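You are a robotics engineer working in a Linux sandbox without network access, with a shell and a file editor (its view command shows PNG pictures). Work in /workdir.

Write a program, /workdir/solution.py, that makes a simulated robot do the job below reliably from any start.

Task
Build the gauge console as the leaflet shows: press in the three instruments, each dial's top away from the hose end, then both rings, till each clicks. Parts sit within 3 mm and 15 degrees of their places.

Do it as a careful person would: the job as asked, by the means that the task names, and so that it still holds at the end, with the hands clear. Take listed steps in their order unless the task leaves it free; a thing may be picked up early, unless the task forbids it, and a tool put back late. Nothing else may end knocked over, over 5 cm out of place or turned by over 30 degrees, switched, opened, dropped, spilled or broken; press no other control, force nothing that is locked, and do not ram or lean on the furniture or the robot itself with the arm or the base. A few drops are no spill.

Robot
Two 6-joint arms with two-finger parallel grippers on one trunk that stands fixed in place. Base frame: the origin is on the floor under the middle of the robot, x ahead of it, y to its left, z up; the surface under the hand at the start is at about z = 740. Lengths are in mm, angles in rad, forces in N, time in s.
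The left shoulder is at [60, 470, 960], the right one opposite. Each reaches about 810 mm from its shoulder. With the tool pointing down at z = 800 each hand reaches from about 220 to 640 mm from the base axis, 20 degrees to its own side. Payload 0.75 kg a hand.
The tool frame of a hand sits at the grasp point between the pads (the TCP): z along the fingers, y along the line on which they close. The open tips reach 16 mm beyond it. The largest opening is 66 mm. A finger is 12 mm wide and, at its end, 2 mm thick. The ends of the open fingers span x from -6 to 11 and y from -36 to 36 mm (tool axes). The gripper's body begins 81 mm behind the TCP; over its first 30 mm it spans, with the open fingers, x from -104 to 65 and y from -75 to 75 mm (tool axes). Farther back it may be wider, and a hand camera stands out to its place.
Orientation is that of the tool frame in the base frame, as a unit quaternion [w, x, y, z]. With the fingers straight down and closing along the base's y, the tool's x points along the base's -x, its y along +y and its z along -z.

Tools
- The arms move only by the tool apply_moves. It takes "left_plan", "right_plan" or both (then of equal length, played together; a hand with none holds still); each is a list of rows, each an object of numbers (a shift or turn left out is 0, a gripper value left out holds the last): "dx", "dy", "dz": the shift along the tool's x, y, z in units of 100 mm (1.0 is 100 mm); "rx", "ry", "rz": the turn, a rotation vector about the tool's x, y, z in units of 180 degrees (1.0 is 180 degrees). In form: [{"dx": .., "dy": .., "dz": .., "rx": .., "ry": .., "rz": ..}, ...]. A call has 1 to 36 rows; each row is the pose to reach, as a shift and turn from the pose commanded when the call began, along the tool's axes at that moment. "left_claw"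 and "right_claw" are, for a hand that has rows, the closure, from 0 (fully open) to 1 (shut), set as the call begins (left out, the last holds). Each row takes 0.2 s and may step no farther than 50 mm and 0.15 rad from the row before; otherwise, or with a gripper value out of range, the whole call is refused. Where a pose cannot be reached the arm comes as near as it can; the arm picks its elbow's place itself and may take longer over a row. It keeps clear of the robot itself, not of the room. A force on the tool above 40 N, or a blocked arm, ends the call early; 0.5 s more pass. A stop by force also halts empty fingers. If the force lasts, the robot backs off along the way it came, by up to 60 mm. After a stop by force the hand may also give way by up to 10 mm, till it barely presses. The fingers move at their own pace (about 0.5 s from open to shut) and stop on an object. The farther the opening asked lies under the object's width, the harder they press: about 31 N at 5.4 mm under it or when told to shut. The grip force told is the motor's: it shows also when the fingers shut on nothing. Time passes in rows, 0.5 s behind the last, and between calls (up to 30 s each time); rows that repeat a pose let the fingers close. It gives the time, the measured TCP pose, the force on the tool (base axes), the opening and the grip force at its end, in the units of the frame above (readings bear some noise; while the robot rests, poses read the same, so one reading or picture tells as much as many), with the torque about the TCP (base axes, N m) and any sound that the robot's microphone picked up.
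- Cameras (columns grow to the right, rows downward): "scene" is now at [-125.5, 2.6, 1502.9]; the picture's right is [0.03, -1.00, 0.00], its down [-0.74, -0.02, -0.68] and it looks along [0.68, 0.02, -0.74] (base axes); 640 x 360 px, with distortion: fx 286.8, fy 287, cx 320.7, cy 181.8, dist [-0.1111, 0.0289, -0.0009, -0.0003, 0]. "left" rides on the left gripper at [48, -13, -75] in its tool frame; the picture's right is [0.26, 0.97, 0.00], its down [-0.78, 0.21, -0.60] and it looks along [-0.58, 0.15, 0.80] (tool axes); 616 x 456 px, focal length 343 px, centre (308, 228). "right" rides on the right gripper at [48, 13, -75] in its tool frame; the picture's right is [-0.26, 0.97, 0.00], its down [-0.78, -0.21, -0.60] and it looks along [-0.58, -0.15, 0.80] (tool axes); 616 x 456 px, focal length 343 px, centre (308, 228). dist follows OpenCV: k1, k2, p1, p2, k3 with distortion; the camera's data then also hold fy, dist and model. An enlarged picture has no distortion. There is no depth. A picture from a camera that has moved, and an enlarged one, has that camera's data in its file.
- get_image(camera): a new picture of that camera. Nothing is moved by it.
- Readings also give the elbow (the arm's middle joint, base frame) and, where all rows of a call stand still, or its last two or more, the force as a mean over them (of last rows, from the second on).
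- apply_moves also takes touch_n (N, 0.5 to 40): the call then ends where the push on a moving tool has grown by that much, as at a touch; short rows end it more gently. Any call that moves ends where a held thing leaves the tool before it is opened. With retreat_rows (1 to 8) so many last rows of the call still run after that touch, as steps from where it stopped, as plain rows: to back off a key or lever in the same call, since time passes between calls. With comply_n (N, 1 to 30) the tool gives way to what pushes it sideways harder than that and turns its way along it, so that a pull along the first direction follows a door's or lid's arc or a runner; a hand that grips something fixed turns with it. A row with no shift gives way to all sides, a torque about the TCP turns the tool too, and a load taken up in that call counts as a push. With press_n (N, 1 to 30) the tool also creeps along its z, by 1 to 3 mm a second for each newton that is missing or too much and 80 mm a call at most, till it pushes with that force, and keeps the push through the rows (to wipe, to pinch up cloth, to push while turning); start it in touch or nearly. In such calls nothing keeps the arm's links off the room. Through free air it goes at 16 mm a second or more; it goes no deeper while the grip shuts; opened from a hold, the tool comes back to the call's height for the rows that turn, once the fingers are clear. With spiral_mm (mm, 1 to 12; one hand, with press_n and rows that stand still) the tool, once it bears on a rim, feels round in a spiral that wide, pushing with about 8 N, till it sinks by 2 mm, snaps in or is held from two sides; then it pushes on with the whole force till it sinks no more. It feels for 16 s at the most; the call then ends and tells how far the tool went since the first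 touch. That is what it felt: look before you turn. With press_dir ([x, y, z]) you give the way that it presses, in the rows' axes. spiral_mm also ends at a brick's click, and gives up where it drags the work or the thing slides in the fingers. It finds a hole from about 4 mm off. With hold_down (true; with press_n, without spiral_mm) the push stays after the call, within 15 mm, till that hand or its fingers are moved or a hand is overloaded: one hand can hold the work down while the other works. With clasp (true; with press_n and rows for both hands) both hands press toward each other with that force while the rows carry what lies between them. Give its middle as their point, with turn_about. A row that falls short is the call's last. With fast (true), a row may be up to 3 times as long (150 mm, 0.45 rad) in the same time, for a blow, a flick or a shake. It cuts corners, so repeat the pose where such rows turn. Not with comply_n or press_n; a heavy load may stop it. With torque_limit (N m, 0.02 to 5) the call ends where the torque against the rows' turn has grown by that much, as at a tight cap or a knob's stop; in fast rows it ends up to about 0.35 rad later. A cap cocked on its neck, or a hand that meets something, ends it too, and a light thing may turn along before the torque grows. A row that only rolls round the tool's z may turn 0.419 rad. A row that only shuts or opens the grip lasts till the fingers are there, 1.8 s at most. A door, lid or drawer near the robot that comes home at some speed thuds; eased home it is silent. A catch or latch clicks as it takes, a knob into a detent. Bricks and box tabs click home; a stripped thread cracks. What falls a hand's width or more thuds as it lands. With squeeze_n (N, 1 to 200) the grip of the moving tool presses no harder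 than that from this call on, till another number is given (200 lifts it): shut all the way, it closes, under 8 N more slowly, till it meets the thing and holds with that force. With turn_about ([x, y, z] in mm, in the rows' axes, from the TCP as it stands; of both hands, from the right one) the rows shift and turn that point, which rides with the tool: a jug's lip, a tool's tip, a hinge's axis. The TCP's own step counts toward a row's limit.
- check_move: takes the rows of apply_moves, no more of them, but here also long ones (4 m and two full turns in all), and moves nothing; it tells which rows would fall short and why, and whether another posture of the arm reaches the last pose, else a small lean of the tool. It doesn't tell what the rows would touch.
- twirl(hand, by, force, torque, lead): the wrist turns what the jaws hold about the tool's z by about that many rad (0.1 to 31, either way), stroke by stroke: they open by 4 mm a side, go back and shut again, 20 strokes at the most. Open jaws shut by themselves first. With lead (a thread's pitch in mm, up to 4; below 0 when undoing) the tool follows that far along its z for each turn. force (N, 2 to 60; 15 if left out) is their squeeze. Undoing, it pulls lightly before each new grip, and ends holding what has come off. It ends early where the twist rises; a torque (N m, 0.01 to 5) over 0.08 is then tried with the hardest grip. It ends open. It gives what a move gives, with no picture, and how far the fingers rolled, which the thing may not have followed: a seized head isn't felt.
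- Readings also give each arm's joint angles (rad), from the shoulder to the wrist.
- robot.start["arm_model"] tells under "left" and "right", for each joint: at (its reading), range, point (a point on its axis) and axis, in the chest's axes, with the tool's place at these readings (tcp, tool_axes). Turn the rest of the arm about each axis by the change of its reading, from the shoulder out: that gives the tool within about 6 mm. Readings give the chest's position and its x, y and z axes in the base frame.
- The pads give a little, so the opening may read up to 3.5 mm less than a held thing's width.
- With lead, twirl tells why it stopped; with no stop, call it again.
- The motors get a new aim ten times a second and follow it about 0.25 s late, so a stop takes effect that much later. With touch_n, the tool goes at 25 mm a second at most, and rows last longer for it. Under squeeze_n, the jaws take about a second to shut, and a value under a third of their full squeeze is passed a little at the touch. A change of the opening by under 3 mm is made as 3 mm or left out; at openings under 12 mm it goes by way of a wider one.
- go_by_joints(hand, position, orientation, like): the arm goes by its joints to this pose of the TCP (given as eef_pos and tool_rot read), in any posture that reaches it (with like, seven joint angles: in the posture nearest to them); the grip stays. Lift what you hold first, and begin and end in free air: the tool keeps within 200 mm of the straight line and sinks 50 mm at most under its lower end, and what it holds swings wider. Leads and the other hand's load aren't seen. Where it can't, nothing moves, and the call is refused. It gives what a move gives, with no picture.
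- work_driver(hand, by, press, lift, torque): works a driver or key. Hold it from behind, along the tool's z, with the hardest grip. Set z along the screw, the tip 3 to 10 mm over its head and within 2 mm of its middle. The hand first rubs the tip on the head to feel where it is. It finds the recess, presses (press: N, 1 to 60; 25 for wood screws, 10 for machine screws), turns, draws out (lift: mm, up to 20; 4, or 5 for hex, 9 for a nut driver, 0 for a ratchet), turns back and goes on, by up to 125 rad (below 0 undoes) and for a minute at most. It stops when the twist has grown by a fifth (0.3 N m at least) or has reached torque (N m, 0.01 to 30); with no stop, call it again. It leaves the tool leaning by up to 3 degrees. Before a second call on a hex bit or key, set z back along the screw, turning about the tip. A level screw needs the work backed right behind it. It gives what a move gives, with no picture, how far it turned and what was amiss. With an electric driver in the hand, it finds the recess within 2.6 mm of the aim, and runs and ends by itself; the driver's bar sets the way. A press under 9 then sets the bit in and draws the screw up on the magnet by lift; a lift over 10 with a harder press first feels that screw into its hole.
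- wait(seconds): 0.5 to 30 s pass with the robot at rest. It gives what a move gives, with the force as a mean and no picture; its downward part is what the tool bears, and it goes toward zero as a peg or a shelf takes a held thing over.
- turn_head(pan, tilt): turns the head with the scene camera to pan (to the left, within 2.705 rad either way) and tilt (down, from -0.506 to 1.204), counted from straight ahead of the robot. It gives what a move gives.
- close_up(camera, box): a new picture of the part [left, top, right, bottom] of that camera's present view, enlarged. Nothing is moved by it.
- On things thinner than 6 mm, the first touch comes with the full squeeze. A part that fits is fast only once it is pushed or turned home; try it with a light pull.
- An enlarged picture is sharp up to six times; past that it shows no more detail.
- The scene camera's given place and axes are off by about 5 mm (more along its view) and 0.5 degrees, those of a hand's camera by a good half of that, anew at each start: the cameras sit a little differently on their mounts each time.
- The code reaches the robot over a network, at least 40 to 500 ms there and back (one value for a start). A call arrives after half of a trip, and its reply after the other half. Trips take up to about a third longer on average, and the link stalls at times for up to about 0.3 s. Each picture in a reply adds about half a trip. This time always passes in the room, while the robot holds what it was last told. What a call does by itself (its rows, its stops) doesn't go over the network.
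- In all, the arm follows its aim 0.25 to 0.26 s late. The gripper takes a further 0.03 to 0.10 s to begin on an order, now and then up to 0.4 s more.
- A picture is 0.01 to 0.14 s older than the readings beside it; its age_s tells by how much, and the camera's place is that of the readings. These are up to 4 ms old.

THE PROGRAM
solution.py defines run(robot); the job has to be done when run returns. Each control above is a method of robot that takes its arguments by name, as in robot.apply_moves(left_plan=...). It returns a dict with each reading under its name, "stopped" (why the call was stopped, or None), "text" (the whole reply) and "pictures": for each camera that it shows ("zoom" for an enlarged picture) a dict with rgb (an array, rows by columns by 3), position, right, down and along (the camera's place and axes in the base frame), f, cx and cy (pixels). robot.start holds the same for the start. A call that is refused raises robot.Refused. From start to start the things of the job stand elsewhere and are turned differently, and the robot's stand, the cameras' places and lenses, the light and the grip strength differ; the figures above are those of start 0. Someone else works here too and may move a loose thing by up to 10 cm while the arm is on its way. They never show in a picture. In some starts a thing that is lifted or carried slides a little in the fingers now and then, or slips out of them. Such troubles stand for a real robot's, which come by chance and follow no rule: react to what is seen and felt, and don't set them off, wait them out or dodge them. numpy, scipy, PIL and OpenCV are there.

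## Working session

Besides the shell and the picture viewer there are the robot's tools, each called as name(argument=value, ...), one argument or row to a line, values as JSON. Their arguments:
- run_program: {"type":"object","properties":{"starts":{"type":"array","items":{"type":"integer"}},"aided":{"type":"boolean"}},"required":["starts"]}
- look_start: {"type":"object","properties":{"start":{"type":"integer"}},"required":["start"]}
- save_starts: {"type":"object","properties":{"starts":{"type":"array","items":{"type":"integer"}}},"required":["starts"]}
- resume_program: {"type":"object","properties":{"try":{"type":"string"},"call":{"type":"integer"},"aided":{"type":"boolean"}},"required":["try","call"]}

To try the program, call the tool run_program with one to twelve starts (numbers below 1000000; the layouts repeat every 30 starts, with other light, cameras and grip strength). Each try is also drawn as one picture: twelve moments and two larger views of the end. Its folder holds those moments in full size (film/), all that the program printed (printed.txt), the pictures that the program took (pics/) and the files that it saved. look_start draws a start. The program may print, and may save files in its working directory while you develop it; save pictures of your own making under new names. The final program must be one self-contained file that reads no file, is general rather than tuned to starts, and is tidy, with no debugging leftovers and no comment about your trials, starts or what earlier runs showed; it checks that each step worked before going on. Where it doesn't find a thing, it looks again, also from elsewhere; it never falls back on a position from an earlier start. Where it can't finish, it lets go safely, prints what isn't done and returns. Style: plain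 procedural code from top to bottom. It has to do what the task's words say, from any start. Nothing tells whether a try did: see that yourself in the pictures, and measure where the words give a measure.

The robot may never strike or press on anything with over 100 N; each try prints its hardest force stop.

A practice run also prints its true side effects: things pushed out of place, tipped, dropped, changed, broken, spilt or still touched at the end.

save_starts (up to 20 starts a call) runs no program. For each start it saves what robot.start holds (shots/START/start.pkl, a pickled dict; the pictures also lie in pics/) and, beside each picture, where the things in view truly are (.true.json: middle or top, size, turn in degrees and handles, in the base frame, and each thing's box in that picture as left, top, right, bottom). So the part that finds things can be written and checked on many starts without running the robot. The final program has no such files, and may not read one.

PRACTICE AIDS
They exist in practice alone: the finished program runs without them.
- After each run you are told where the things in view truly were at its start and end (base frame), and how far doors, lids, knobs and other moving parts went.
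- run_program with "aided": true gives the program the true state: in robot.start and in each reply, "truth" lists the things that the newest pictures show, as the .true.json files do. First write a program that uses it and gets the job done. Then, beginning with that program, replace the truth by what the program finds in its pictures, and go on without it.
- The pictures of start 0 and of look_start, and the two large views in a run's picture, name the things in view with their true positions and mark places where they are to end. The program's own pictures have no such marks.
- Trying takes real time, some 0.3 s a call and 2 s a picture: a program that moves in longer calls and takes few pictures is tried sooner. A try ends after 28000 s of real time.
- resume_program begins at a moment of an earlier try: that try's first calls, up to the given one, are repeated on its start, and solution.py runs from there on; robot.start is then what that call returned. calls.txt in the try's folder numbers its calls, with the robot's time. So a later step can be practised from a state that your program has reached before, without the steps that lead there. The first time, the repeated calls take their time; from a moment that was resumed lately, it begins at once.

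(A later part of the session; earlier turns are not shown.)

```bash
cd /workdir/dev; ls; wc -l vis.py arms.py job.py dbg.py; cat mk.sh; cat vis.py
```

```text
arms.py
arms_v1.py
arms_v2.py
bench.py
bundle.py
cmp.py
core.py
core_old.py
dbg.py
e1.py
e10.py
e2.py
e3.py
e3b.py
e4.py
e5.py
e6.py
e7.py
e8.py
e9.py
ed.py
ent.sh
fit_fingers.py
job.py
job_v1.py
job_v2.py
lg.sh
lib0.py
m1.py
m10.py
m2.py
m3.py
m4.py
m5.py
m6.py
m7.py
m8.py
m9.py
mk.sh
p_cmd.py
plot.py
show.py
sm.py
sol.py
t_ik.py
t_plan.py
t_scene.py
tile.py
util.py
vis.py
vis0.py
  417 vis.py
  311 arms.py
  442 job.py
   41 dbg.py
 1211 total
cd /workdir/dev; cat vis.py arms.py job.py "$@" dbg.py > ../solution.py; cp ../solution.py sol.py; python3 -c "import sol"
import re

import cv2
import numpy as np
from scipy.optimize import least_squares
from scipy.spatial.transform import Rotation as Rot

UP = np.array([0.0, 0.0, 1.0])
HANDS = ("left", "right")
JOINTS = [0, 1, 3, 4, 5, 6]
BOARD_Z = 751.0
CUP_X, CUP_R = (0.0, 58.0, 110.0), (26.0, 23.0, 20.0)
CUP_WALL, CUP_FLOOR, BOOT_H = 5.2, 6.3, 17.1
PARTS = {
    "pressure gauge": dict(r=26.0, h=29.0, neck=23.0, dial=19.7, cup=0, entry=10.8, hue=(1.1, 0.1, -0.9), ticks=np.arange(-2, 3) * 67.5),
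    "depth gauge": dict(r=23.0, h=24.0, neck=23.0, dial=19.7, cup=1, entry=10.8, hue=(1.0, 1.0, 0.0), ticks=np.arange(-3, 4) * 45.0),
    "compass": dict(r=20.0, h=29.0, neck=17.0, dial=13.8, cup=2, entry=10.8, hue=(1.0, 1.0, 1.0), ticks=[]),
    "guard ring": dict(r=28.1, h=11.0, bore=23.4, cup=0, entry=8.0, hue=(1.0, 0.5, -1.5)),
    "compass bezel": dict(r=22.3, h=11.0, bore=17.4, cup=2, entry=8.0, hue=(1.0, -0.5, -0.5)),
}
SHOULDER_H = 21.0
CELL = 1.5
TIP = 0.09
GRIP = np.array([3.0, 0.0, 11.5])
FINGERTIP = np.array([7.8, 0.0, 17.5])
SAG = np.array([0, 38, 26, 15, 15, 0]) / 1e6
PLAY = np.array([0.0017, 0.0165, 0.007, 0.004, 0.0035, 0.004])
STILL = np.array([0.0004, 0.0007, 0.001, 0.004, 0.002, 0.004])
STIFFNESS = np.array([140.0, 265.0, 240.0, 60.0, 110.0, 10.0])
LEANS = np.radians(np.arange(10.0, 57.0, 2.0))[:, None]
HEADINGS = np.radians(np.arange(-180.0, 180.0, 6.0))

robot = None
now = {}
arm = {}
world = {}
loose = {}
fitted = []
sounds = []


# ---------------------------------------------------------------- geometry

def frame(R=np.eye(3), t=(0, 0, 0)):
    T = np.eye(4)
    T[:3, :3], T[:3, 3] = R, t
    return T


def turn(v):
    return cv2.Rodrigues(np.asarray(v, float))[0]


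def upright(p, yaw=0.0):
    return frame(turn(UP * yaw), p)


def carry(T, P):
    return np.asarray(P, float) @ T[:3, :3].T + T[:3, 3]


def inv(T):
    return frame(T[:3, :3].T, -T[:3, :3].T @ T[:3, 3])


def nudge(T, x):
    return frame(turn(x[3:]) @ T[:3, :3], T[:3, 3] + x[:3])


def shifted(T, d):
    return frame(T[:3, :3], T[:3, 3] + d)


def gap(A, B):
    """The shift and the turn that take pose B to pose A."""
    return np.r_[A[:3, 3] - B[:3, 3], Rot.from_matrix(A[:3, :3] @ B[:3, :3].T).as_rotvec()]


def squared(M):
    U, _, V = np.linalg.svd(M)
    return U @ V


def size(v):
    return np.linalg.norm(v, axis=-1)


def unit(v):
    return v / (size(v)[..., None] + 1e-12)


def wrap(a):
    return (a + np.pi) % (2 * np.pi) - np.pi


def yaw_of(T):
    return np.arctan2(T[1, 0] - T[0, 1], T[0, 0] + T[1, 1])


def tilt_of(T):
    return np.arccos(np.clip(T[2, 2], -1, 1))


def levelled(T):
    return upright(T[:3, 3], yaw_of(T))


def line(A, B, step):
    """Poses on the straight way from A to B, about step mm apart."""
    d = gap(B, A)
    n = int(max(1, np.ceil(size(d[:3]) / step), np.ceil(size(d[3:]) / 0.25)))
    return [nudge(A, d * k / n) for k in range(1, n + 1)]


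def leaning(heading, lean):
    """Tool axes with the fingers leaning by lean from straight down toward heading, closing level."""
    angles = np.stack(np.broadcast_arrays(heading, np.pi - lean), -1)
    return Rot.from_euler("ZY", angles.reshape(-1, 2)).as_matrix().reshape(angles.shape[:-1] + (3, 3))


# ---------------------------------------------------------------- pictures

def camera_of(pic):
    return frame(squared(np.array([pic["right"], pic["down"], pic["along"]]).T), pic["position"])


def view_of(pic, pose):
    """A picture together with the best known pose of its camera."""
    rgb = np.asarray(pic["rgb"], np.float32)
    return dict(rgb=rgb, soft=cv2.GaussianBlur(np.sqrt(rgb * 255), (0, 0), 0.8), pose=pose,
                f=pic["f"], centre=np.array([pic["cx"], pic["cy"]]) - 0.5)


def project(view, P):
    Q = carry(inv(view["pose"]), P)
    return Q[..., :2] / np.maximum(Q[..., 2:], 1.0) * view["f"] + view["centre"]


def sample(image, uv):
    flat = uv.reshape(-1, uv.shape[-2], 2).astype(np.float32)
    out = cv2.remap(image, flat[..., 0], flat[..., 1], cv2.INTER_LINEAR, borderMode=cv2.BORDER_REPLICATE)
    return out.reshape(uv.shape[:-1] + image.shape[2:])


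def inside(view, uv, rim=3):
    return ((uv > rim) & (uv < np.array(view["rgb"].shape[1::-1]) - 1 - rim)).all(-1)


def rays(n=72):
    a = (np.arange(n) + 0.5) * 2 * np.pi / n
    return np.c_[np.cos(a), np.sin(a), 0 * a]


def outline(name, eye, marks=True):
    """Edges of a thing seen from eye (its own frame): rows of point, tangent, outward way, colour step."""
    rows, u = [], rays()
    t = np.cross(UP, u)
    light = np.ones(3)

    def add(P, along, out, step, keep=slice(None)):
        rows.append(np.hstack([np.broadcast_to(a, P.shape) for a in (P, along, out, step)])[keep])

    def rim(r, z, out, up, step, x=0.0, round_=0.7, keep=True, crease=False):
        P = u * (r - out * round_) + [x, 0, z - up * round_]
        sight = unit(eye - P)
        wall, face = (sight * u).sum(1) * out, sight[:, 2] * up
        n = unit(np.cross(sight, t))
        n *= np.sign((n * (u * out + UP * up)).sum(1))[:, None]
        if crease:
            add(P + round_ * unit(u * out + UP * up), t, UP * up - u * out, step, (wall > 0.3) & (face > 0.1) & keep)
        else:
            add(P + round_ * n, t, n, step, (wall * face < 0) & (abs(wall) > 0.05) & keep)

    def wall(r, z0, z1, step, x=0.0):
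        d = eye[:2] - [x, 0]
        if size(d) > 1.3 * r:
            for side in (-1, 1):
                a = np.arctan2(d[1], d[0]) + side * np.arccos(r / size(d))
                out = np.array([np.cos(a), np.sin(a), 0])
                if name != "boot" or abs(out[0]) < 0.4 or (out[0] > 0 and x == CUP_X[2]):
                    add(out * r + [x, 0, 0] + np.outer(np.arange(z0, z1, 2.0), UP), UP, out, step)

    def seen_through(r, z, top, mouth, x=0.0):
        P = u * r + [0, 0, z]
        return size((P + (eye - [x, 0, 0] - P) * (top - z) / (eye[2] - z))[:, :2]) < mouth - 1

    if name == "fingers":
        run_ = np.arange(1.0, 20.0)[:, None]
        for side in (-1, 1):
            add([7.8, side * 35.1, 17.5] + run_ * [0.21, side * 0.42, -1], [0.21, side * 0.42, -1], [0, side, 0.3], -light)
            add([-1.7, side * 33, 17.5] + run_ * [-0.21, 0, -1], [-0.21, 0, -1], [-1, 0, 0], -light)
            add([-1.0, side * 33, 17.5] + run_[::2] * [0.4, 0, 0], [1, 0, 0], UP, -light)
        return np.vstack(rows)
    if name == "boot":
        for k, (x, r) in enumerate(zip(CUP_X, CUP_R)):
            free = ((u[:, 0] < 0.45) | (k == 2)) & (u[:, 0] > (-0.9 if k == 0 else -0.45))
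            rim(r + CUP_WALL, BOOT_H, 1, 1, -light, x, 0.0, free)
            rim(r + CUP_WALL, 0, 1, -1, -light, x, 1.5, free)
            wall(r + CUP_WALL, 3, 16, -light, x)
            if k not in [PARTS[done]["cup"] for done in fitted]:
                rim(r + 0.33, BOOT_H, -1, 1, -light, x, 0.1, crease=True)
                add(u * (r + 0.33) + [x, 0, CUP_FLOOR], t, u, light, seen_through(r, CUP_FLOOR, BOOT_H, r - 1, x))
        return np.vstack(rows)
    part = PARTS[name]
    r, h, hue = part["r"], part["h"], np.array(part["hue"])
    if "bore" in part:
        bore = part["bore"]
        rim(r, h, 1, 1, hue)
        rim(r, 0, 1, -1, hue)
        wall(r, 1.5, h - 1, hue)
        rim(bore, h, -1, 1, hue, round_=1.5, keep=seen_through(bore, h, 0, bore))
        rim(bore, 0, -1, -1, hue, round_=1.5, keep=seen_through(bore, 0, h, bore))
        rim(bore, h - 1, -1, 1, -light, round_=0.0, crease=True)
        return np.vstack(rows)
    dial, neck = part["dial"], part["neck"]
    if eye[2] > h + 0.07 * size(eye[:2]):
        far = ((eye - u * dial) * u).sum(1) < 0
        add(u * dial + np.outer(h - 0.5 * far, UP), t, u, hue)
        if marks and len(part["ticks"]):
            add(u[::6] * 2.0 + UP * (h - 0.5), t[::6], u[::6], -light)
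            for a in np.radians(part["ticks"]):
                out, side = np.array([np.cos(a), np.sin(a), 0]), np.array([-np.sin(a), np.cos(a), 0])
                for s in (-1, 1):
                    add(np.outer([16.3, 18.0], out) + s * 0.5 * side + UP * (h - 0.5), out, s * side, -light)
    rim(neck, h, 1, 1, 0 * light, round_=1.2)
    rim(r, 0, 1, -1, 0 * light, round_=1.2)
    wall(r, 2, SHOULDER_H - 1, 0 * light)
    if neck < r:
        wall(neck, h - 5, h - 1, 0 * light)
        rim(r, SHOULDER_H, 1, 1, 0 * light, round_=1.0,
            keep=~seen_through(r, SHOULDER_H, h, neck + 2) & ~seen_through(r, SHOULDER_H, h - 4, neck + 2))
    return np.vstack(rows)


def edges_in(view, name, T, marks=True):
    """The model's edges at pose T: its rows, where they fall in the picture, and their normals there."""
    E = outline(name, carry(inv(T), view["pose"][:3, 3]), marks)
    if name in PARTS:
        Q = carry(inv(world["boot"]) @ T, E[:, :3])
        sunk = (Q[:, 2] < BOOT_H + 1) & (np.hypot(Q[:, :1] - CUP_X, Q[:, 1:2]) < np.add(CUP_R, CUP_WALL)).any(1)
        E = E[~sunk] if sunk.mean() < 0.5 else E
    uv, ahead, out = (project(view, carry(T, E[:, :3] + 0.1 * d)) for d in (0, E[:, 3:6], E[:, 6:9]))
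    n = unit((ahead - uv)[:, ::-1] * [1, -1])
    n *= np.sign((n * (out - uv)).sum(1))[:, None]
    return E, uv, n


def find_edges(view, uv, n, step, reach):
    """How far along its normal the picture's edge lies from each model edge, and how strong it is."""
    s = np.arange(-reach - 1, reach + 1.01, 0.5)
    t = n[:, ::-1] * [-1, 1]
    line = sum(sample(view["soft"], uv[:, None] + s[:, None] * n[:, None] + k * t[:, None]) for k in (-1.5, 0, 1.5)) / 3
    drop, s = line[:, :-2] - line[:, 2:], s[1:-1]
    m = size(drop) * ((drop * step[:, None]).sum(2) >= 0)
    k = np.argmax((m * np.exp(-0.5 * (s / reach) ** 2))[:, 1:-1], 1) + 1
    a, b, c = (m[np.arange(len(k)), k + j] for j in (-1, 0, 1))
    peak = (b >= a) & (b >= c) & inside(view, uv)
    return s[k] + 0.25 * np.clip((a - c) / np.minimum(a - 2 * b + c, -1e-6), -2, 2), b * peak


def search(view, name, T, reach, scales=(1.0,), rolls=(0.0,)):
    """Slide the model over the picture by up to reach mm; the pose where its edges fit best."""
    C = view["pose"]
    px = view["f"] / size(T[:3, 3] - C[:3, 3])
    blur = max(1.0, min(0.7 * px, reach * px / 30))
    image = cv2.GaussianBlur(view["soft"], (0, 0), blur)
    gx, gy = (cv2.Sobel(image, -1, a, 1 - a) * blur / 8 for a in (1, 0))
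    steps = np.arange(-reach * px, reach * px + 1, 1.4 * blur)
    shifts = np.stack(np.meshgrid(steps, steps), -1).reshape(-1, 2)
    best = (-1.0, T, np.zeros(2))
    for scale in scales:
        for roll in rolls:
            sight = T[:3, 3] - C[:3, 3]
            guess = frame(turn(unit(sight) * roll) @ T[:3, :3], C[:3, 3] + sight * scale)
            E, uv, n = edges_in(view, name, guess, marks=False)
            E, uv, n = (a[::max(1, len(E) // 70)] for a in (E, uv, n))
            if len(E) < 8:
                continue
            at = uv + shifts[:, None]
            x, y = sample(gx, at), sample(gy, at)
            across, along = size(x * n[:, :1] + y * n[:, 1:]), size(x * n[:, 1:] - y * n[:, :1])
            right_way = ((x * n[:, :1] + y * n[:, 1:]) * E[:, 9:]).sum(2) <= 0
            score = (np.sqrt(np.clip(across - along, 0, 12)) * right_way * inside(view, at)).mean(1)
            if score.max() > best[0]:
                best = (score.max(), guess, shifts[score.argmax()])
    _, guess, shift = best
    Q = carry(inv(C), guess[:3, 3])
    swing = np.cross(unit(Q), unit(Q + np.r_[shift * Q[2] / view["f"], 0]))
    return C @ frame(turn(swing)) @ inv(C) @ guess


def refine(view, name, T, prior, spread, reaches=(1.8, 1.2, 0.8, 0.5, 0.4, 0.4)):
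    """Fit the pose to the picture's edges, held to prior by spread; the pose and the share of edges that agree."""
    share, pull = 0.0, np.diag(1 / np.square(spread))
    for reach_mm in reaches:
        E, uv, n = edges_in(view, name, T)
        E, uv, n = (a[inside(view, uv)] for a in (E, uv, n))
        if len(E) < 20:
            return T, 0.0
        reach = max(2.0, reach_mm * view["f"] / size(T[:3, 3] - view["pose"][:3, 3]))
        d, strength = find_edges(view, uv, n, E[:, 9:], reach)
        tiny = np.diag([0.01] * 3 + [0.0005] * 3)
        A = np.array([((project(view, carry(nudge(T, x), E[:, :3])) - uv) * n).sum(1) / x.sum() for x in tiny]).T / reach
        b, w, x = d / reach, np.clip((strength - 1.5) / 6, 0, 1), np.zeros(6)
        for width in (0.8, 0.5, 0.3, 0.25, 0.25):
            k = w / (1 + ((b - A @ x) / width) ** 2) ** 2 / 0.4 ** 2
            x = np.linalg.solve(A.T * k @ A + pull, A.T * k @ b + pull @ gap(prior, T))
        T = nudge(T, x)
        share = np.mean((abs(b - A @ x) < 0.5) * (w > 0.2))
    return T, share


def dial_top(view, name, T, within):
    """The pose turned by up to within so that its x points at the orange mark on the rim, and how plain the mark is."""
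    part, u = PARTS[name], rays(180)
    P = u[None] * (part["dial"] + np.array([0.6, 1.1, 1.6]))[:, None, None] + UP * part["h"]
    rgb = sample(view["rgb"], project(view, carry(T, P)))
    orange = ((rgb[..., 0] - rgb[..., 2]) / (rgb.max(2) + 20)).mean(0)
    orange = cv2.GaussianBlur(np.tile(orange, 3)[None], (0, 0), 1.5)[0, 180:360] - np.median(orange)
    orange *= u[:, 0] >= np.cos(within)
    mark = u[orange.argmax()]
    middle = (u * (np.maximum(orange - 0.6 * orange.max(), 0) * (u @ mark > 0.9))[:, None]).sum(0)
    return T @ upright((0, 0, 0), np.arctan2(middle[1], middle[0])), orange.max()


def fit_part(view, name, guess, reach, spread, within):
    """The part's pose in the picture, sought within reach mm and within rad of guess; None if it is not there."""
    fits = []
    for T in (guess, search(view, name, guess, reach, (1, 0.88, 0.94, 1.07) if reach > 15 else (1,))):
        T, _ = refine(view, name, T, guess, np.r_[spread, 0.001], (1.2, 0.8) if T is guess else (2.5, 1.8, 1.2, 0.8))
        marked, plain = dial_top(view, name, T, within) if "dial" in PARTS[name] and within else (T, 1.0)
        T = marked if plain > 0.1 else T
        T, share = refine(view, name, T, guess @ upright((0, 0, 0), yaw_of(inv(guess) @ T)), np.r_[spread, 0.03], (1.2, 0.8, 0.5, 0.4))
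        fits.append((share * (plain > 0.1 or within < 1), T))
    share, T = max(fits, key=lambda fit: fit[0])
    dbg_draw(view, name, T, "%s %.2f %.2f %.2f" % (name[:8], fits[0][0], fits[1][0], plain))
    return T if share > 0.3 else None


def from_above(view, middle, z):
    """The picture redrawn as a map of the level z around middle, and the place of each of its cells."""
    x, y = np.meshgrid(np.arange(-230, 230, CELL), np.arange(-420, 420, CELL), indexing="ij")
    P = np.stack([x + middle[0], y + middle[1], np.full(x.shape, z)], -1)
    return sample(view["rgb"], project(view, P)), P


def band(image, inner, outer):
    """The mean of a map over a ring round each cell."""
    r = size(np.stack(np.meshgrid(*[np.arange(-25, 26) * CELL] * 2), -1))
    weight = np.clip(np.minimum(r - inner, outer - r) / CELL + 0.5, 0, 1).astype(np.float32)
    return cv2.filter2D(image, -1, weight / weight.sum())


def spot_boot(view, middle):
    """The rough pose of the boot on the map, hose end first, and how well its shape matches."""
    rgb, P = from_above(view, middle, BOARD_Z + 9)
    dark = np.clip(1.5 - 3 * rgb.max(2) / np.median(rgb.max(2)), 0, 1).astype(np.float32)
    cells = np.stack(np.meshgrid(*[np.arange(-74, 75) * CELL] * 2, [0], indexing="ij"), -1)[:, :, 0]
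    dark, best = cv2.copyMakeBorder(dark, *[74] * 4, cv2.BORDER_CONSTANT, value=0), (0.0, None)
    for yaw in np.radians(np.arange(0, 360, 5)):
        Q = carry(upright((35, 0, 0), -yaw), cells)
        shape = (abs(Q[..., 1]) < 7) & (abs(Q[..., 0] + 40) < 25)
        for x, r in zip(CUP_X, CUP_R):
            shape |= size(Q - [x, 0, 0]) < r + CUP_WALL + 2
        near = cv2.dilate(shape.astype(np.uint8), np.ones((13, 13))) > shape
        score = cv2.matchTemplate(dark, (shape / shape.sum() - near / near.sum()).astype(np.float32), cv2.TM_CCORR)
        if score.max() > best[0]:
            best = (score.max(), upright(P.reshape(-1, 3)[score.argmax()] - 9 * UP, yaw) @ upright((-35, 0, 0)))
    return best[::-1]


def spot_board(view, boot):
    """The corners of the board that the boot lies on."""
    rgb, P = from_above(view, boot[:3, 3], BOARD_Z)
    rgb = cv2.GaussianBlur(rgb, (0, 0), 1.5)
    away = size(carry(inv(boot @ upright((55, 0, 0))), P) * [0.55, 1, 0])
    colour = np.median(rgb[(away > 50) & (away < 60)], 0)
    tint = np.log((rgb[..., 1] + 5) / (rgb[..., 0] + 5)) - np.log((colour[1] + 5) / (colour[0] + 5))
    same = cv2.morphologyEx((abs(tint) < 0.09).astype(np.uint8), cv2.MORPH_OPEN, np.ones((7, 7)))
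    same[away < 45] = 1
    labels = cv2.connectedComponents(same)[1]
    cells = P[labels == labels.flat[away.argmin()]]
    return cv2.boxPoints(cv2.minAreaRect(cells[:, :2].astype(np.float32)))


def on_board(P):
    """How far inside the board's edge each place lies."""
    corners = world["board"]
    inward = unit(np.roll(corners, -1, 0) - corners)[:, ::-1] * [-1, 1]
    return ((P[..., None, :2] - corners) * inward).sum(-1).min(-1)


def spot_part(view, name):
    """The rough place of a part on the map, and how well its colours and shape match."""
    part = PARTS[name]
    rgb, P = from_above(view, world["boot"][:3, 3], BOARD_Z + part["h"])
    margin = np.where(inside(view, project(view, P)), on_board(P), -np.inf)
    board = rgb[margin > 0]
    board = np.median(board[board.sum(1) >= np.median(board.sum(1)) * 0.8], 0)
    red, green, blue = np.log((rgb + 15) / (board + 15)).astype(np.float32).transpose(2, 0, 1)
    yellow = np.clip((green - blue) / 0.6, 0, 1)
    if "bore" in part:
        paint = yellow if name == "guard ring" else np.clip((red - green - 0.4) / 0.7, 0, 1)
        score = band(paint, part["bore"], part["r"]) - band(paint, -2, 9) - band(paint, part["r"] + 9, part["r"] + 14)
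    else:
        white = np.clip(np.minimum(red / 0.25, (red - blue) / 0.15), 0, 1) * (blue > -0.15)
        navy = np.clip((blue - green) / 0.25, 0, 1)
        face = np.minimum(band(white, -2, 12), band(white, part["dial"] - 5, part["dial"] - 1.5))
        rim = band(navy, 20.5, 23)
        score = np.minimum(face, 2 * rim) if name == "depth gauge" else face - 2 * rim
        score -= band(white, part["neck"] - 0.5, part["neck"] + 3) + band(white, 30, 35)
        for done in fitted:
            score[size(P - carry(world["boot"], [CUP_X[PARTS[done]["cup"]], 0, part["h"]])) < 22] = 0
    score[margin < -50] = 0
    return P.reshape(-1, 3)[score.argmax()] - UP * part["h"], score.max()
```

```bash
cd /workdir/dev; cat arms.py
```

```text
# ---------------------------------------------------------------- the arms

def load_arm(hand):
    model = robot.start["arm_model"][hand]
    chest = frame(squared(np.array(robot.start["chest axes"]).T), robot.start["chest position"])
    points = carry(chest, np.array(model["point"])[JOINTS])
    tcp = chest @ frame(squared(np.array(model["tool_axes"]).T), model["tcp"])
    arm[hand] = dict(
        at=np.array(model["at"])[JOINTS], range=np.array(model["range"])[JOINTS], points=points, tool=tcp,
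        axes=unit(np.array(model["axis"])[JOINTS] @ chest[:3, :3].T), shoulder=points[1],
        lengths=size(np.array([points[2] - points[1], points[4] - points[2], tcp[:3, 3] - points[4]])),
        mount=inv(reading(hand)) @ camera_of(robot.start["pictures"][hand]),
        errors=np.zeros(18), parked=False)
    arm[hand]["zero"] = arm[hand]["at"][:3] - arm_angles(hand, points[4])
    arm[hand]["aim"] = aim_for(hand, motors(hand), 0)


def other(hand):
    return HANDS[1 - HANDS.index(hand)]


def heading_to(hand, p):
    d = p - arm[hand]["shoulder"]
    return np.arctan2(d[1], d[0])


def reading(hand):
    w, x, y, z = now[hand + "_tool_rot"]
    return frame(Rot.from_quat([x, y, z, w]).as_matrix(), now[hand + "_eef_pos"])


def links(hand, q):
    """The tool's pose at joint angles q, with each joint's place and axis."""
    a, T, places, axes = arm[hand], np.eye(4), [], []
    for point, axis, angle in zip(a["points"], a["axes"], q - a["at"]):
        places.append(carry(T, point))
        axes.append(T[:3, :3] @ axis)
        R = turn(axis * angle)
        T = T @ frame(R, point - R @ point)
    return T @ a["tool"], np.array(places), np.array(axes)


def true_tool(hand, q, errors=None):
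    """The tool's true pose at motor angles q: the joints sit askew and sag under the arm's weight."""
    e = arm[hand]["errors"] if errors is None else errors
    T, places, axes = links(hand, q)
    lever = np.cross(T[:3, 3] - places, -UP)
    sag = (lever * axes).sum(1) * [0, e[6] / 600, e[7] / 400, e[8] / 200, e[8] / 200, 0]
    return shifted(links(hand, q + e[:6] + sag)[0], e[9:12])


def true_mount(hand, errors=None):
    return nudge(arm[hand]["mount"], (arm[hand]["errors"] if errors is None else errors)[12:])


def solve_joints(hand, T, q, pose_at):
    for _ in range(15):
        here, (_, places, axes) = pose_at(q), links(hand, q)
        miss = gap(T, here) * [1, 1, 1, 200, 200, 200]
        if size(miss) < 0.02:
            break
        J = np.vstack([np.cross(axes, here[:3, 3] - places).T, 200 * axes.T])
        step = np.linalg.solve(J.T @ J + 4 * np.eye(6), J.T @ miss)
        q = q + step / max(1.0, abs(step).max() / 0.5)
    return q, size(miss)


def motors(hand):
    q = np.array(now[hand + "_joint angles"])[JOINTS]
    return (q + solve_joints(hand, reading(hand), q, lambda v: links(hand, v)[0])[0]) / 2


def tool(hand):
    return true_tool(hand, motors(hand))


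def arm_angles(hand, wrist):
    """Heading, upper arm's dip and elbow's bend that put the wrist at this place."""
    upper, fore, _ = arm[hand]["lengths"]
    v = wrist - arm[hand]["shoulder"]
    r = np.clip(size(v), 150, upper + fore)
    return np.stack([np.arctan2(v[..., 1], v[..., 0]) * arm[hand]["axes"][0][2],
                     -np.arcsin(v[..., 2] / size(v)) - np.arccos(np.minimum((upper ** 2 + r ** 2 - fore ** 2) / (2 * upper * r), 1)),
                     np.arccos(np.minimum((r ** 2 - upper ** 2 - fore ** 2) / (2 * upper * fore), 1))], -1)


def posture(hand, T):
    """Motor angles, elbow up, that put the tool truly at T, and the room left to the arm's limits in rad."""
    a = arm[hand]
    angles = arm_angles(hand, T[:3, 3] - T[:3, 2] * a["lengths"][2] - a["errors"][9:12])
    q = np.r_[a["zero"] + angles, 0, 0, 0]
    straight, _, axes = links(hand, q)
    basis = np.c_[axes[3], axes[4], np.cross(axes[3], axes[4])]
    roll, pitch, spin = Rot.from_matrix(squared(basis.T @ T[:3, :3] @ straight[:3, :3].T @ basis)).as_euler("XYX")
    q[3:] = roll, pitch, spin * np.sign(axes[3] @ axes[5])
    q, miss = solve_joints(hand, T, q - a["errors"][:6], lambda v: true_tool(hand, v))
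    room = min((q - a["range"][:, 0]).min(), (a["range"][:, 1] - q).min(), angles[2] - 0.12, q[4] - 0.03, 2.0 - abs(q[3]))
    return q, room if miss < 1 else -1.0


def call(method, **arguments):
    try:
        reply = getattr(robot, method)(**arguments)
    except robot.Refused as why:
        return dict(stopped=str(why), text="")
    if "left_eef_pos" in reply:
        now.update(reply)
    sounds.extend(re.findall("snap|pop", str(reply.get("heard"))))
    return reply


def caught():
    """How many parts have clicked in and not popped out again."""
    return sounds.count("snap") - sounds.count("pop")


def aim_for(hand, q, way, load=0.0):
    """The motors' aim that brings the joints to q against their friction that way, the hand bearing down with load N."""
    T, places, axes = links(hand, q)
    return q + (np.cross(T[:3, 3] - places, UP) * axes).sum(1) * (SAG - load / 1000 / STIFFNESS) + way * PLAY


def set_aim(hand, aim):
    """Give the motors this aim outright, so that the rows of later moves count from a known pose."""
    T = links(hand, aim)[0]
    reply = call("go_by_joints", hand=hand, position=T[:3, 3].tolist(), like=np.insert(aim, 2, 0).tolist(),
                 orientation=np.roll(Rot.from_matrix(T[:3, :3]).as_quat(), 1).tolist())
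    arm[hand]["aim"] = aim_for(hand, motors(hand), 0) if reply["stopped"] else aim
    return not reply["stopped"]


def steer(hand, aims, step, hold, opening=None):
    """Lead the motors' aim through these joint angles; False if the arm was stopped on the way."""
    a = arm[hand]
    poses = [links(hand, a["aim"])[0]]
    for last, aim in zip([a["aim"]] + aims, aims):
        lengths = np.diff([links(hand, last + (aim - last) * k / 4)[0][:3] for k in range(5)], axis=0)
        n = int(np.ceil(4 * max(size(lengths[:, :, 3]).max() / step, np.linalg.norm(lengths[:, :, :3], axis=(1, 2)).max() / 0.17)))
        poses += [links(hand, last + (aim - last) * k / n)[0] for k in range(1, n + 1)]
        a["aim"] = aim
    poses += poses[-1:] * hold
    claw = {} if opening is None else {hand + "_claw": float(np.clip(1 - opening / 66, 0, 1))}
    a["parked"] = False
    for first in range(0, len(poses) - 1, 36):
        rows = [gap(inv(poses[first]) @ T, np.eye(4)) / np.repeat([100, np.pi], 3) for T in poses[first + 1:first + 37]]
        plan = [dict(zip(("dx", "dy", "dz", "rx", "ry", "rz"), row.tolist())) for row in rows]
        reply = call("apply_moves", **{hand + "_plan": plan}, **claw)
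        if reply["stopped"] or "out of reach" in reply["text"]:
            set_aim(hand, aim_for(hand, motors(hand), 0))
            return False
    return True


def move(hand, targets, step=30.0, hold=1, opening=None, load=0.0):
    """Move through these true poses, taking up each joint's friction first; False if the arm did not get there."""
    q, aims = motors(hand), [arm[hand]["aim"]]
    for T in targets:
        goal, room = posture(hand, T)
        if room < 0:
            dbg("  UNREACHABLE", hand, T[:3, 3], goal, room)
            return False
        way = np.sign(goal - q) * (abs(goal - q) > STILL)
        if abs(aim_for(hand, q, way, load) - aims[-1]).max() > 0.012:
            aims.append(aim_for(hand, q, way, load))
        aims.append(aim_for(hand, goal, way, load))
        q = goal
    done = steer(hand, aims[1:], step, hold, opening)
    dbg("  mv", hand[0], "err", deg(gap(tool(hand), targets[-1])).round(1), "way", way.astype(int), "dq", (1e3 * (motors(hand) - q)).round().astype(int), "F", now[hand + "_contact_force"])
    return done


def bear(hand, force):
    """Shift the aim so that the hand pushes straight down with about this force, and not sideways."""
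    a = arm[hand]
    T, places, axes = links(hand, motors(hand))
    lack = (UP * force - now[hand + "_contact_force"]) * [0.6, 0.6, 1.0]
    change = np.cross(axes, carry(T, GRIP) - places) @ -lack / 1000 / STIFFNESS
    shoulder_room = max(a["range"][1, 1] - 0.006 - a["aim"][1], 1e-6)
    done = steer(hand, [a["aim"] + change / max(1.0, change[1] / shoulder_room)], 8.0, 2)
    dbg("  bear", force, now[hand + "_contact_force"], now[hand + "_gripper_width"], "room %.3f" % (shoulder_room - change[1]), now.get("heard"))
    return done


def grip(hand, opening):
    steer(hand, [], 1.0, 4, opening)


def rise(hand, by):
    return move(hand, line(tool(hand), shifted(tool(hand), UP * by), 20), step=15, hold=0)


def park(hand):
    """Take the empty hand up and to its own side, out of the head camera's view of the board."""
    a = arm[hand]
    if not a["parked"]:
        low = BOARD_Z + 90 - tool(hand)[2, 3]
        if low > 15:
            rise(hand, low)
        P = np.array([370, a["shoulder"][1] * 0.72, 950])
        T = frame(leaning(heading_to(hand, P), 0.1), P)
        a["parked"] = set_aim(hand, posture(hand, T)[0]) or move(hand, [T], step=40)


# ---------------------------------------------------------------- looking

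def enlarge(camera, pose, P, half):
    """An enlarged picture from the camera at pose that spans at least half mm to each side of P."""
    pic = robot.start["pictures"][camera]
    Q = carry(inv(pose), P)
    whole = np.array(pic["rgb"].shape[1::-1], float)
    span = whole / 2 * np.clip(half * pic["f"] / max(Q[2], 1) / (whole[1] / 2), 1 / 6, 1)
    middle = np.clip(Q[:2] / max(Q[2], 1) * pic["f"] + [pic["cx"], pic["cy"]], span, whole - span)
    box = np.r_[middle - span, middle + span].round().astype(int).tolist()
    return view_of(call("close_up", camera=camera, box=box)["pictures"]["zoom"], pose)


def look(camera, P, half):
    return enlarge(camera, world["head"] if camera == "scene" else tool(camera) @ true_mount(camera), P, half)


def see(camera, name, guess, reach, within=np.pi):
    """The part's pose as this camera finds it near guess, or None."""
    part = PARTS[name]
    view = look(camera, carry(guess, UP * part["h"] / 2), part["r"] + 10 + reach)
    spread = (10, 10, 0.01, 1e-4, 1e-4) if camera == "scene" else (10, 10, 10, 0.05, 0.05)
    return fit_part(view, name, guess, reach, np.array(spread), within)


def facing(hand, P, distance, heading, lean, raised):
    """The tool pose at which the hand's camera sees P from that far, raised rad off its axis toward the tool's."""
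    R, mount = leaning(heading, lean), true_mount(hand)
    sight = mount[:3, :3] @ [0, -np.sin(raised), np.cos(raised)]
    return frame(R, P - R @ (mount[:3, 3] + distance * sight))


def see_boot(hand, reach):
    """The boot's pose as this hand's camera finds it within reach mm of where it should be, or None."""
    guess, wide = world["boot"], reach > 15
    view = look(hand, carry(guess, [50, 0, 10]), 80 + reach)
    T = search(view, "boot", guess, reach, (0.9, 1, 1.1) if wide else (1,), (-0.12, 0, 0.12) if wide else (0,))
    spread = (30, 30, 30, 0.1, 0.1, 0.3) if wide else (5, 5, 5, 0.02, 0.02, 0.05)
    T, share = refine(view, "boot", T, T if wide else guess, spread, (5, 4) * wide + (3, 2, 1.2, 0.8, 0.5, 0.4))
    dbg_draw(view, "boot", T, "boot %.2f" % share)
    return T if share > 0.5 - 0.07 * len(fitted) else None


def find_board():
    """Turn the head over the table till it sees the boot, and note the boot and the board under it."""
    for middle in np.array([[560, 0, BOARD_Z], [500, 300, BOARD_Z], [500, -300, BOARD_Z], [420, 0, BOARD_Z]]):
        sight = middle - robot.start["pictures"]["scene"]["position"]
        call("turn_head", pan=float(np.arctan2(sight[1], sight[0])), tilt=float(np.arctan2(-sight[2], size(sight[:2]))))
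        world["head"] = camera_of(call("get_image", camera="scene")["pictures"]["scene"])
        boot, match = spot_boot(look("scene", middle, 230), middle)
        if match < 0.45:
            continue
        view = look("scene", carry(boot, [40, 0, 0]), 90)
        fits = [refine(view, "boot", T, T, (20, 20, 0.01, 1e-4, 1e-4, 0.2), (6, 5, 4, 3, 2, 1.2, 0.8))
                for T in (boot, boot @ upright((105, 0, 0), np.pi))]
        boot, share = max(fits, key=lambda fit: fit[1])
        dbg_draw(view, "boot", boot, "boot %.2f %.2f" % (fits[0][1], fits[1][1]))
        if share > 0.4:
            world["boot"] = levelled(boot)
            world["board"] = spot_board(look("scene", carry(boot, [40, 0, 0]), 230), boot)
            return True
    return False


def find_mount(hand):
    """Correct the camera's place on the hand by where it sees the open fingers, against the bare table."""
    a = arm[hand]
    for x, y in ((290, 0.35), (300, 0.1), (250, 0.5)):
        P = np.array([x, a["shoulder"][1] * y, 900])
        move(hand, [frame(leaning(heading_to(hand, P), 0.0), P)], step=40, opening=66)
        view = view_of(call("get_image", camera=hand)["pictures"][hand], a["mount"])
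        T = search(view, "fingers", np.eye(4), 9, (0.93, 0.96, 1, 1.04, 1.07))
        T, share = refine(view, "fingers", T, np.eye(4), (5, 5, 5, 0.005, 0.005, 0.005), (3, 2, 1.2, 0.8, 0.5, 0.4))
        dbg_draw(view, "fingers", T, "fingers %.2f" % share)
        dbg("fingers", hand, share, deg(gap(T, np.eye(4))))
        if share > 0.6:
            a["mount"] = inv(T) @ a["mount"]
            return True
    return False


def calibrate(hand):
    """Sight the boot from several sides and fit the errors of the arm's readings to what was seen."""
    a, sightings, middle = arm[hand], [], upright((55, 0, 10))
    spread = np.r_[[0.04] * 3, [0.07] * 3, [0.015] * 3, 10, 10, 5, [0.7 if find_mount(hand) else 2.5] * 3, [0.005] * 3]
    boot = world["boot"] @ middle

    def misses(x):
        out = [gap(true_tool(hand, q, x * spread) @ true_mount(hand, x * spread) @ seen, boot) for q, seen in sightings]
        return np.r_[x, (np.array(out) / [1, 1, 1, 0.007, 0.007, 0.007]).ravel()]

    for distance, swing, lean, raised in ((290, 0, 0.15, 0.1), (250, 0.5, 0.45, 0.2), (240, -0.5, 0.45, 0.2), (200, 0, 0.6, 0.3),
                                          (190, 0.3, 0.5, 0.1), (310, -0.3, 0.3, 0.2), (270, 0.2, 0.3, 0.3), (220, -0.2, 0.4, 0.2)):
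        if not move(hand, [facing(hand, boot[:3, 3], distance, heading_to(hand, boot[:3, 3]) + swing, lean, raised)], step=40, hold=2):
            continue
        T = see_boot(hand, 70 if not sightings else 25)
        if T is not None:
            sightings.append((motors(hand), inv(tool(hand) @ true_mount(hand)) @ T @ middle))
            fit = least_squares(misses, a["errors"] / spread, loss="soft_l1", f_scale=2.0, max_nfev=10)
            a["errors"] = fit.x * spread
            dbg("sight", hand, "was off", deg(gap(T @ middle, boot)), "worst", abs(fit.fun[18:]).max())
        if len(sightings) == 5:
            break
    dbg("errors", np.degrees(a["errors"][:9]), a["errors"][9:15])
    park(hand)
    return len(sightings) >= 3
```

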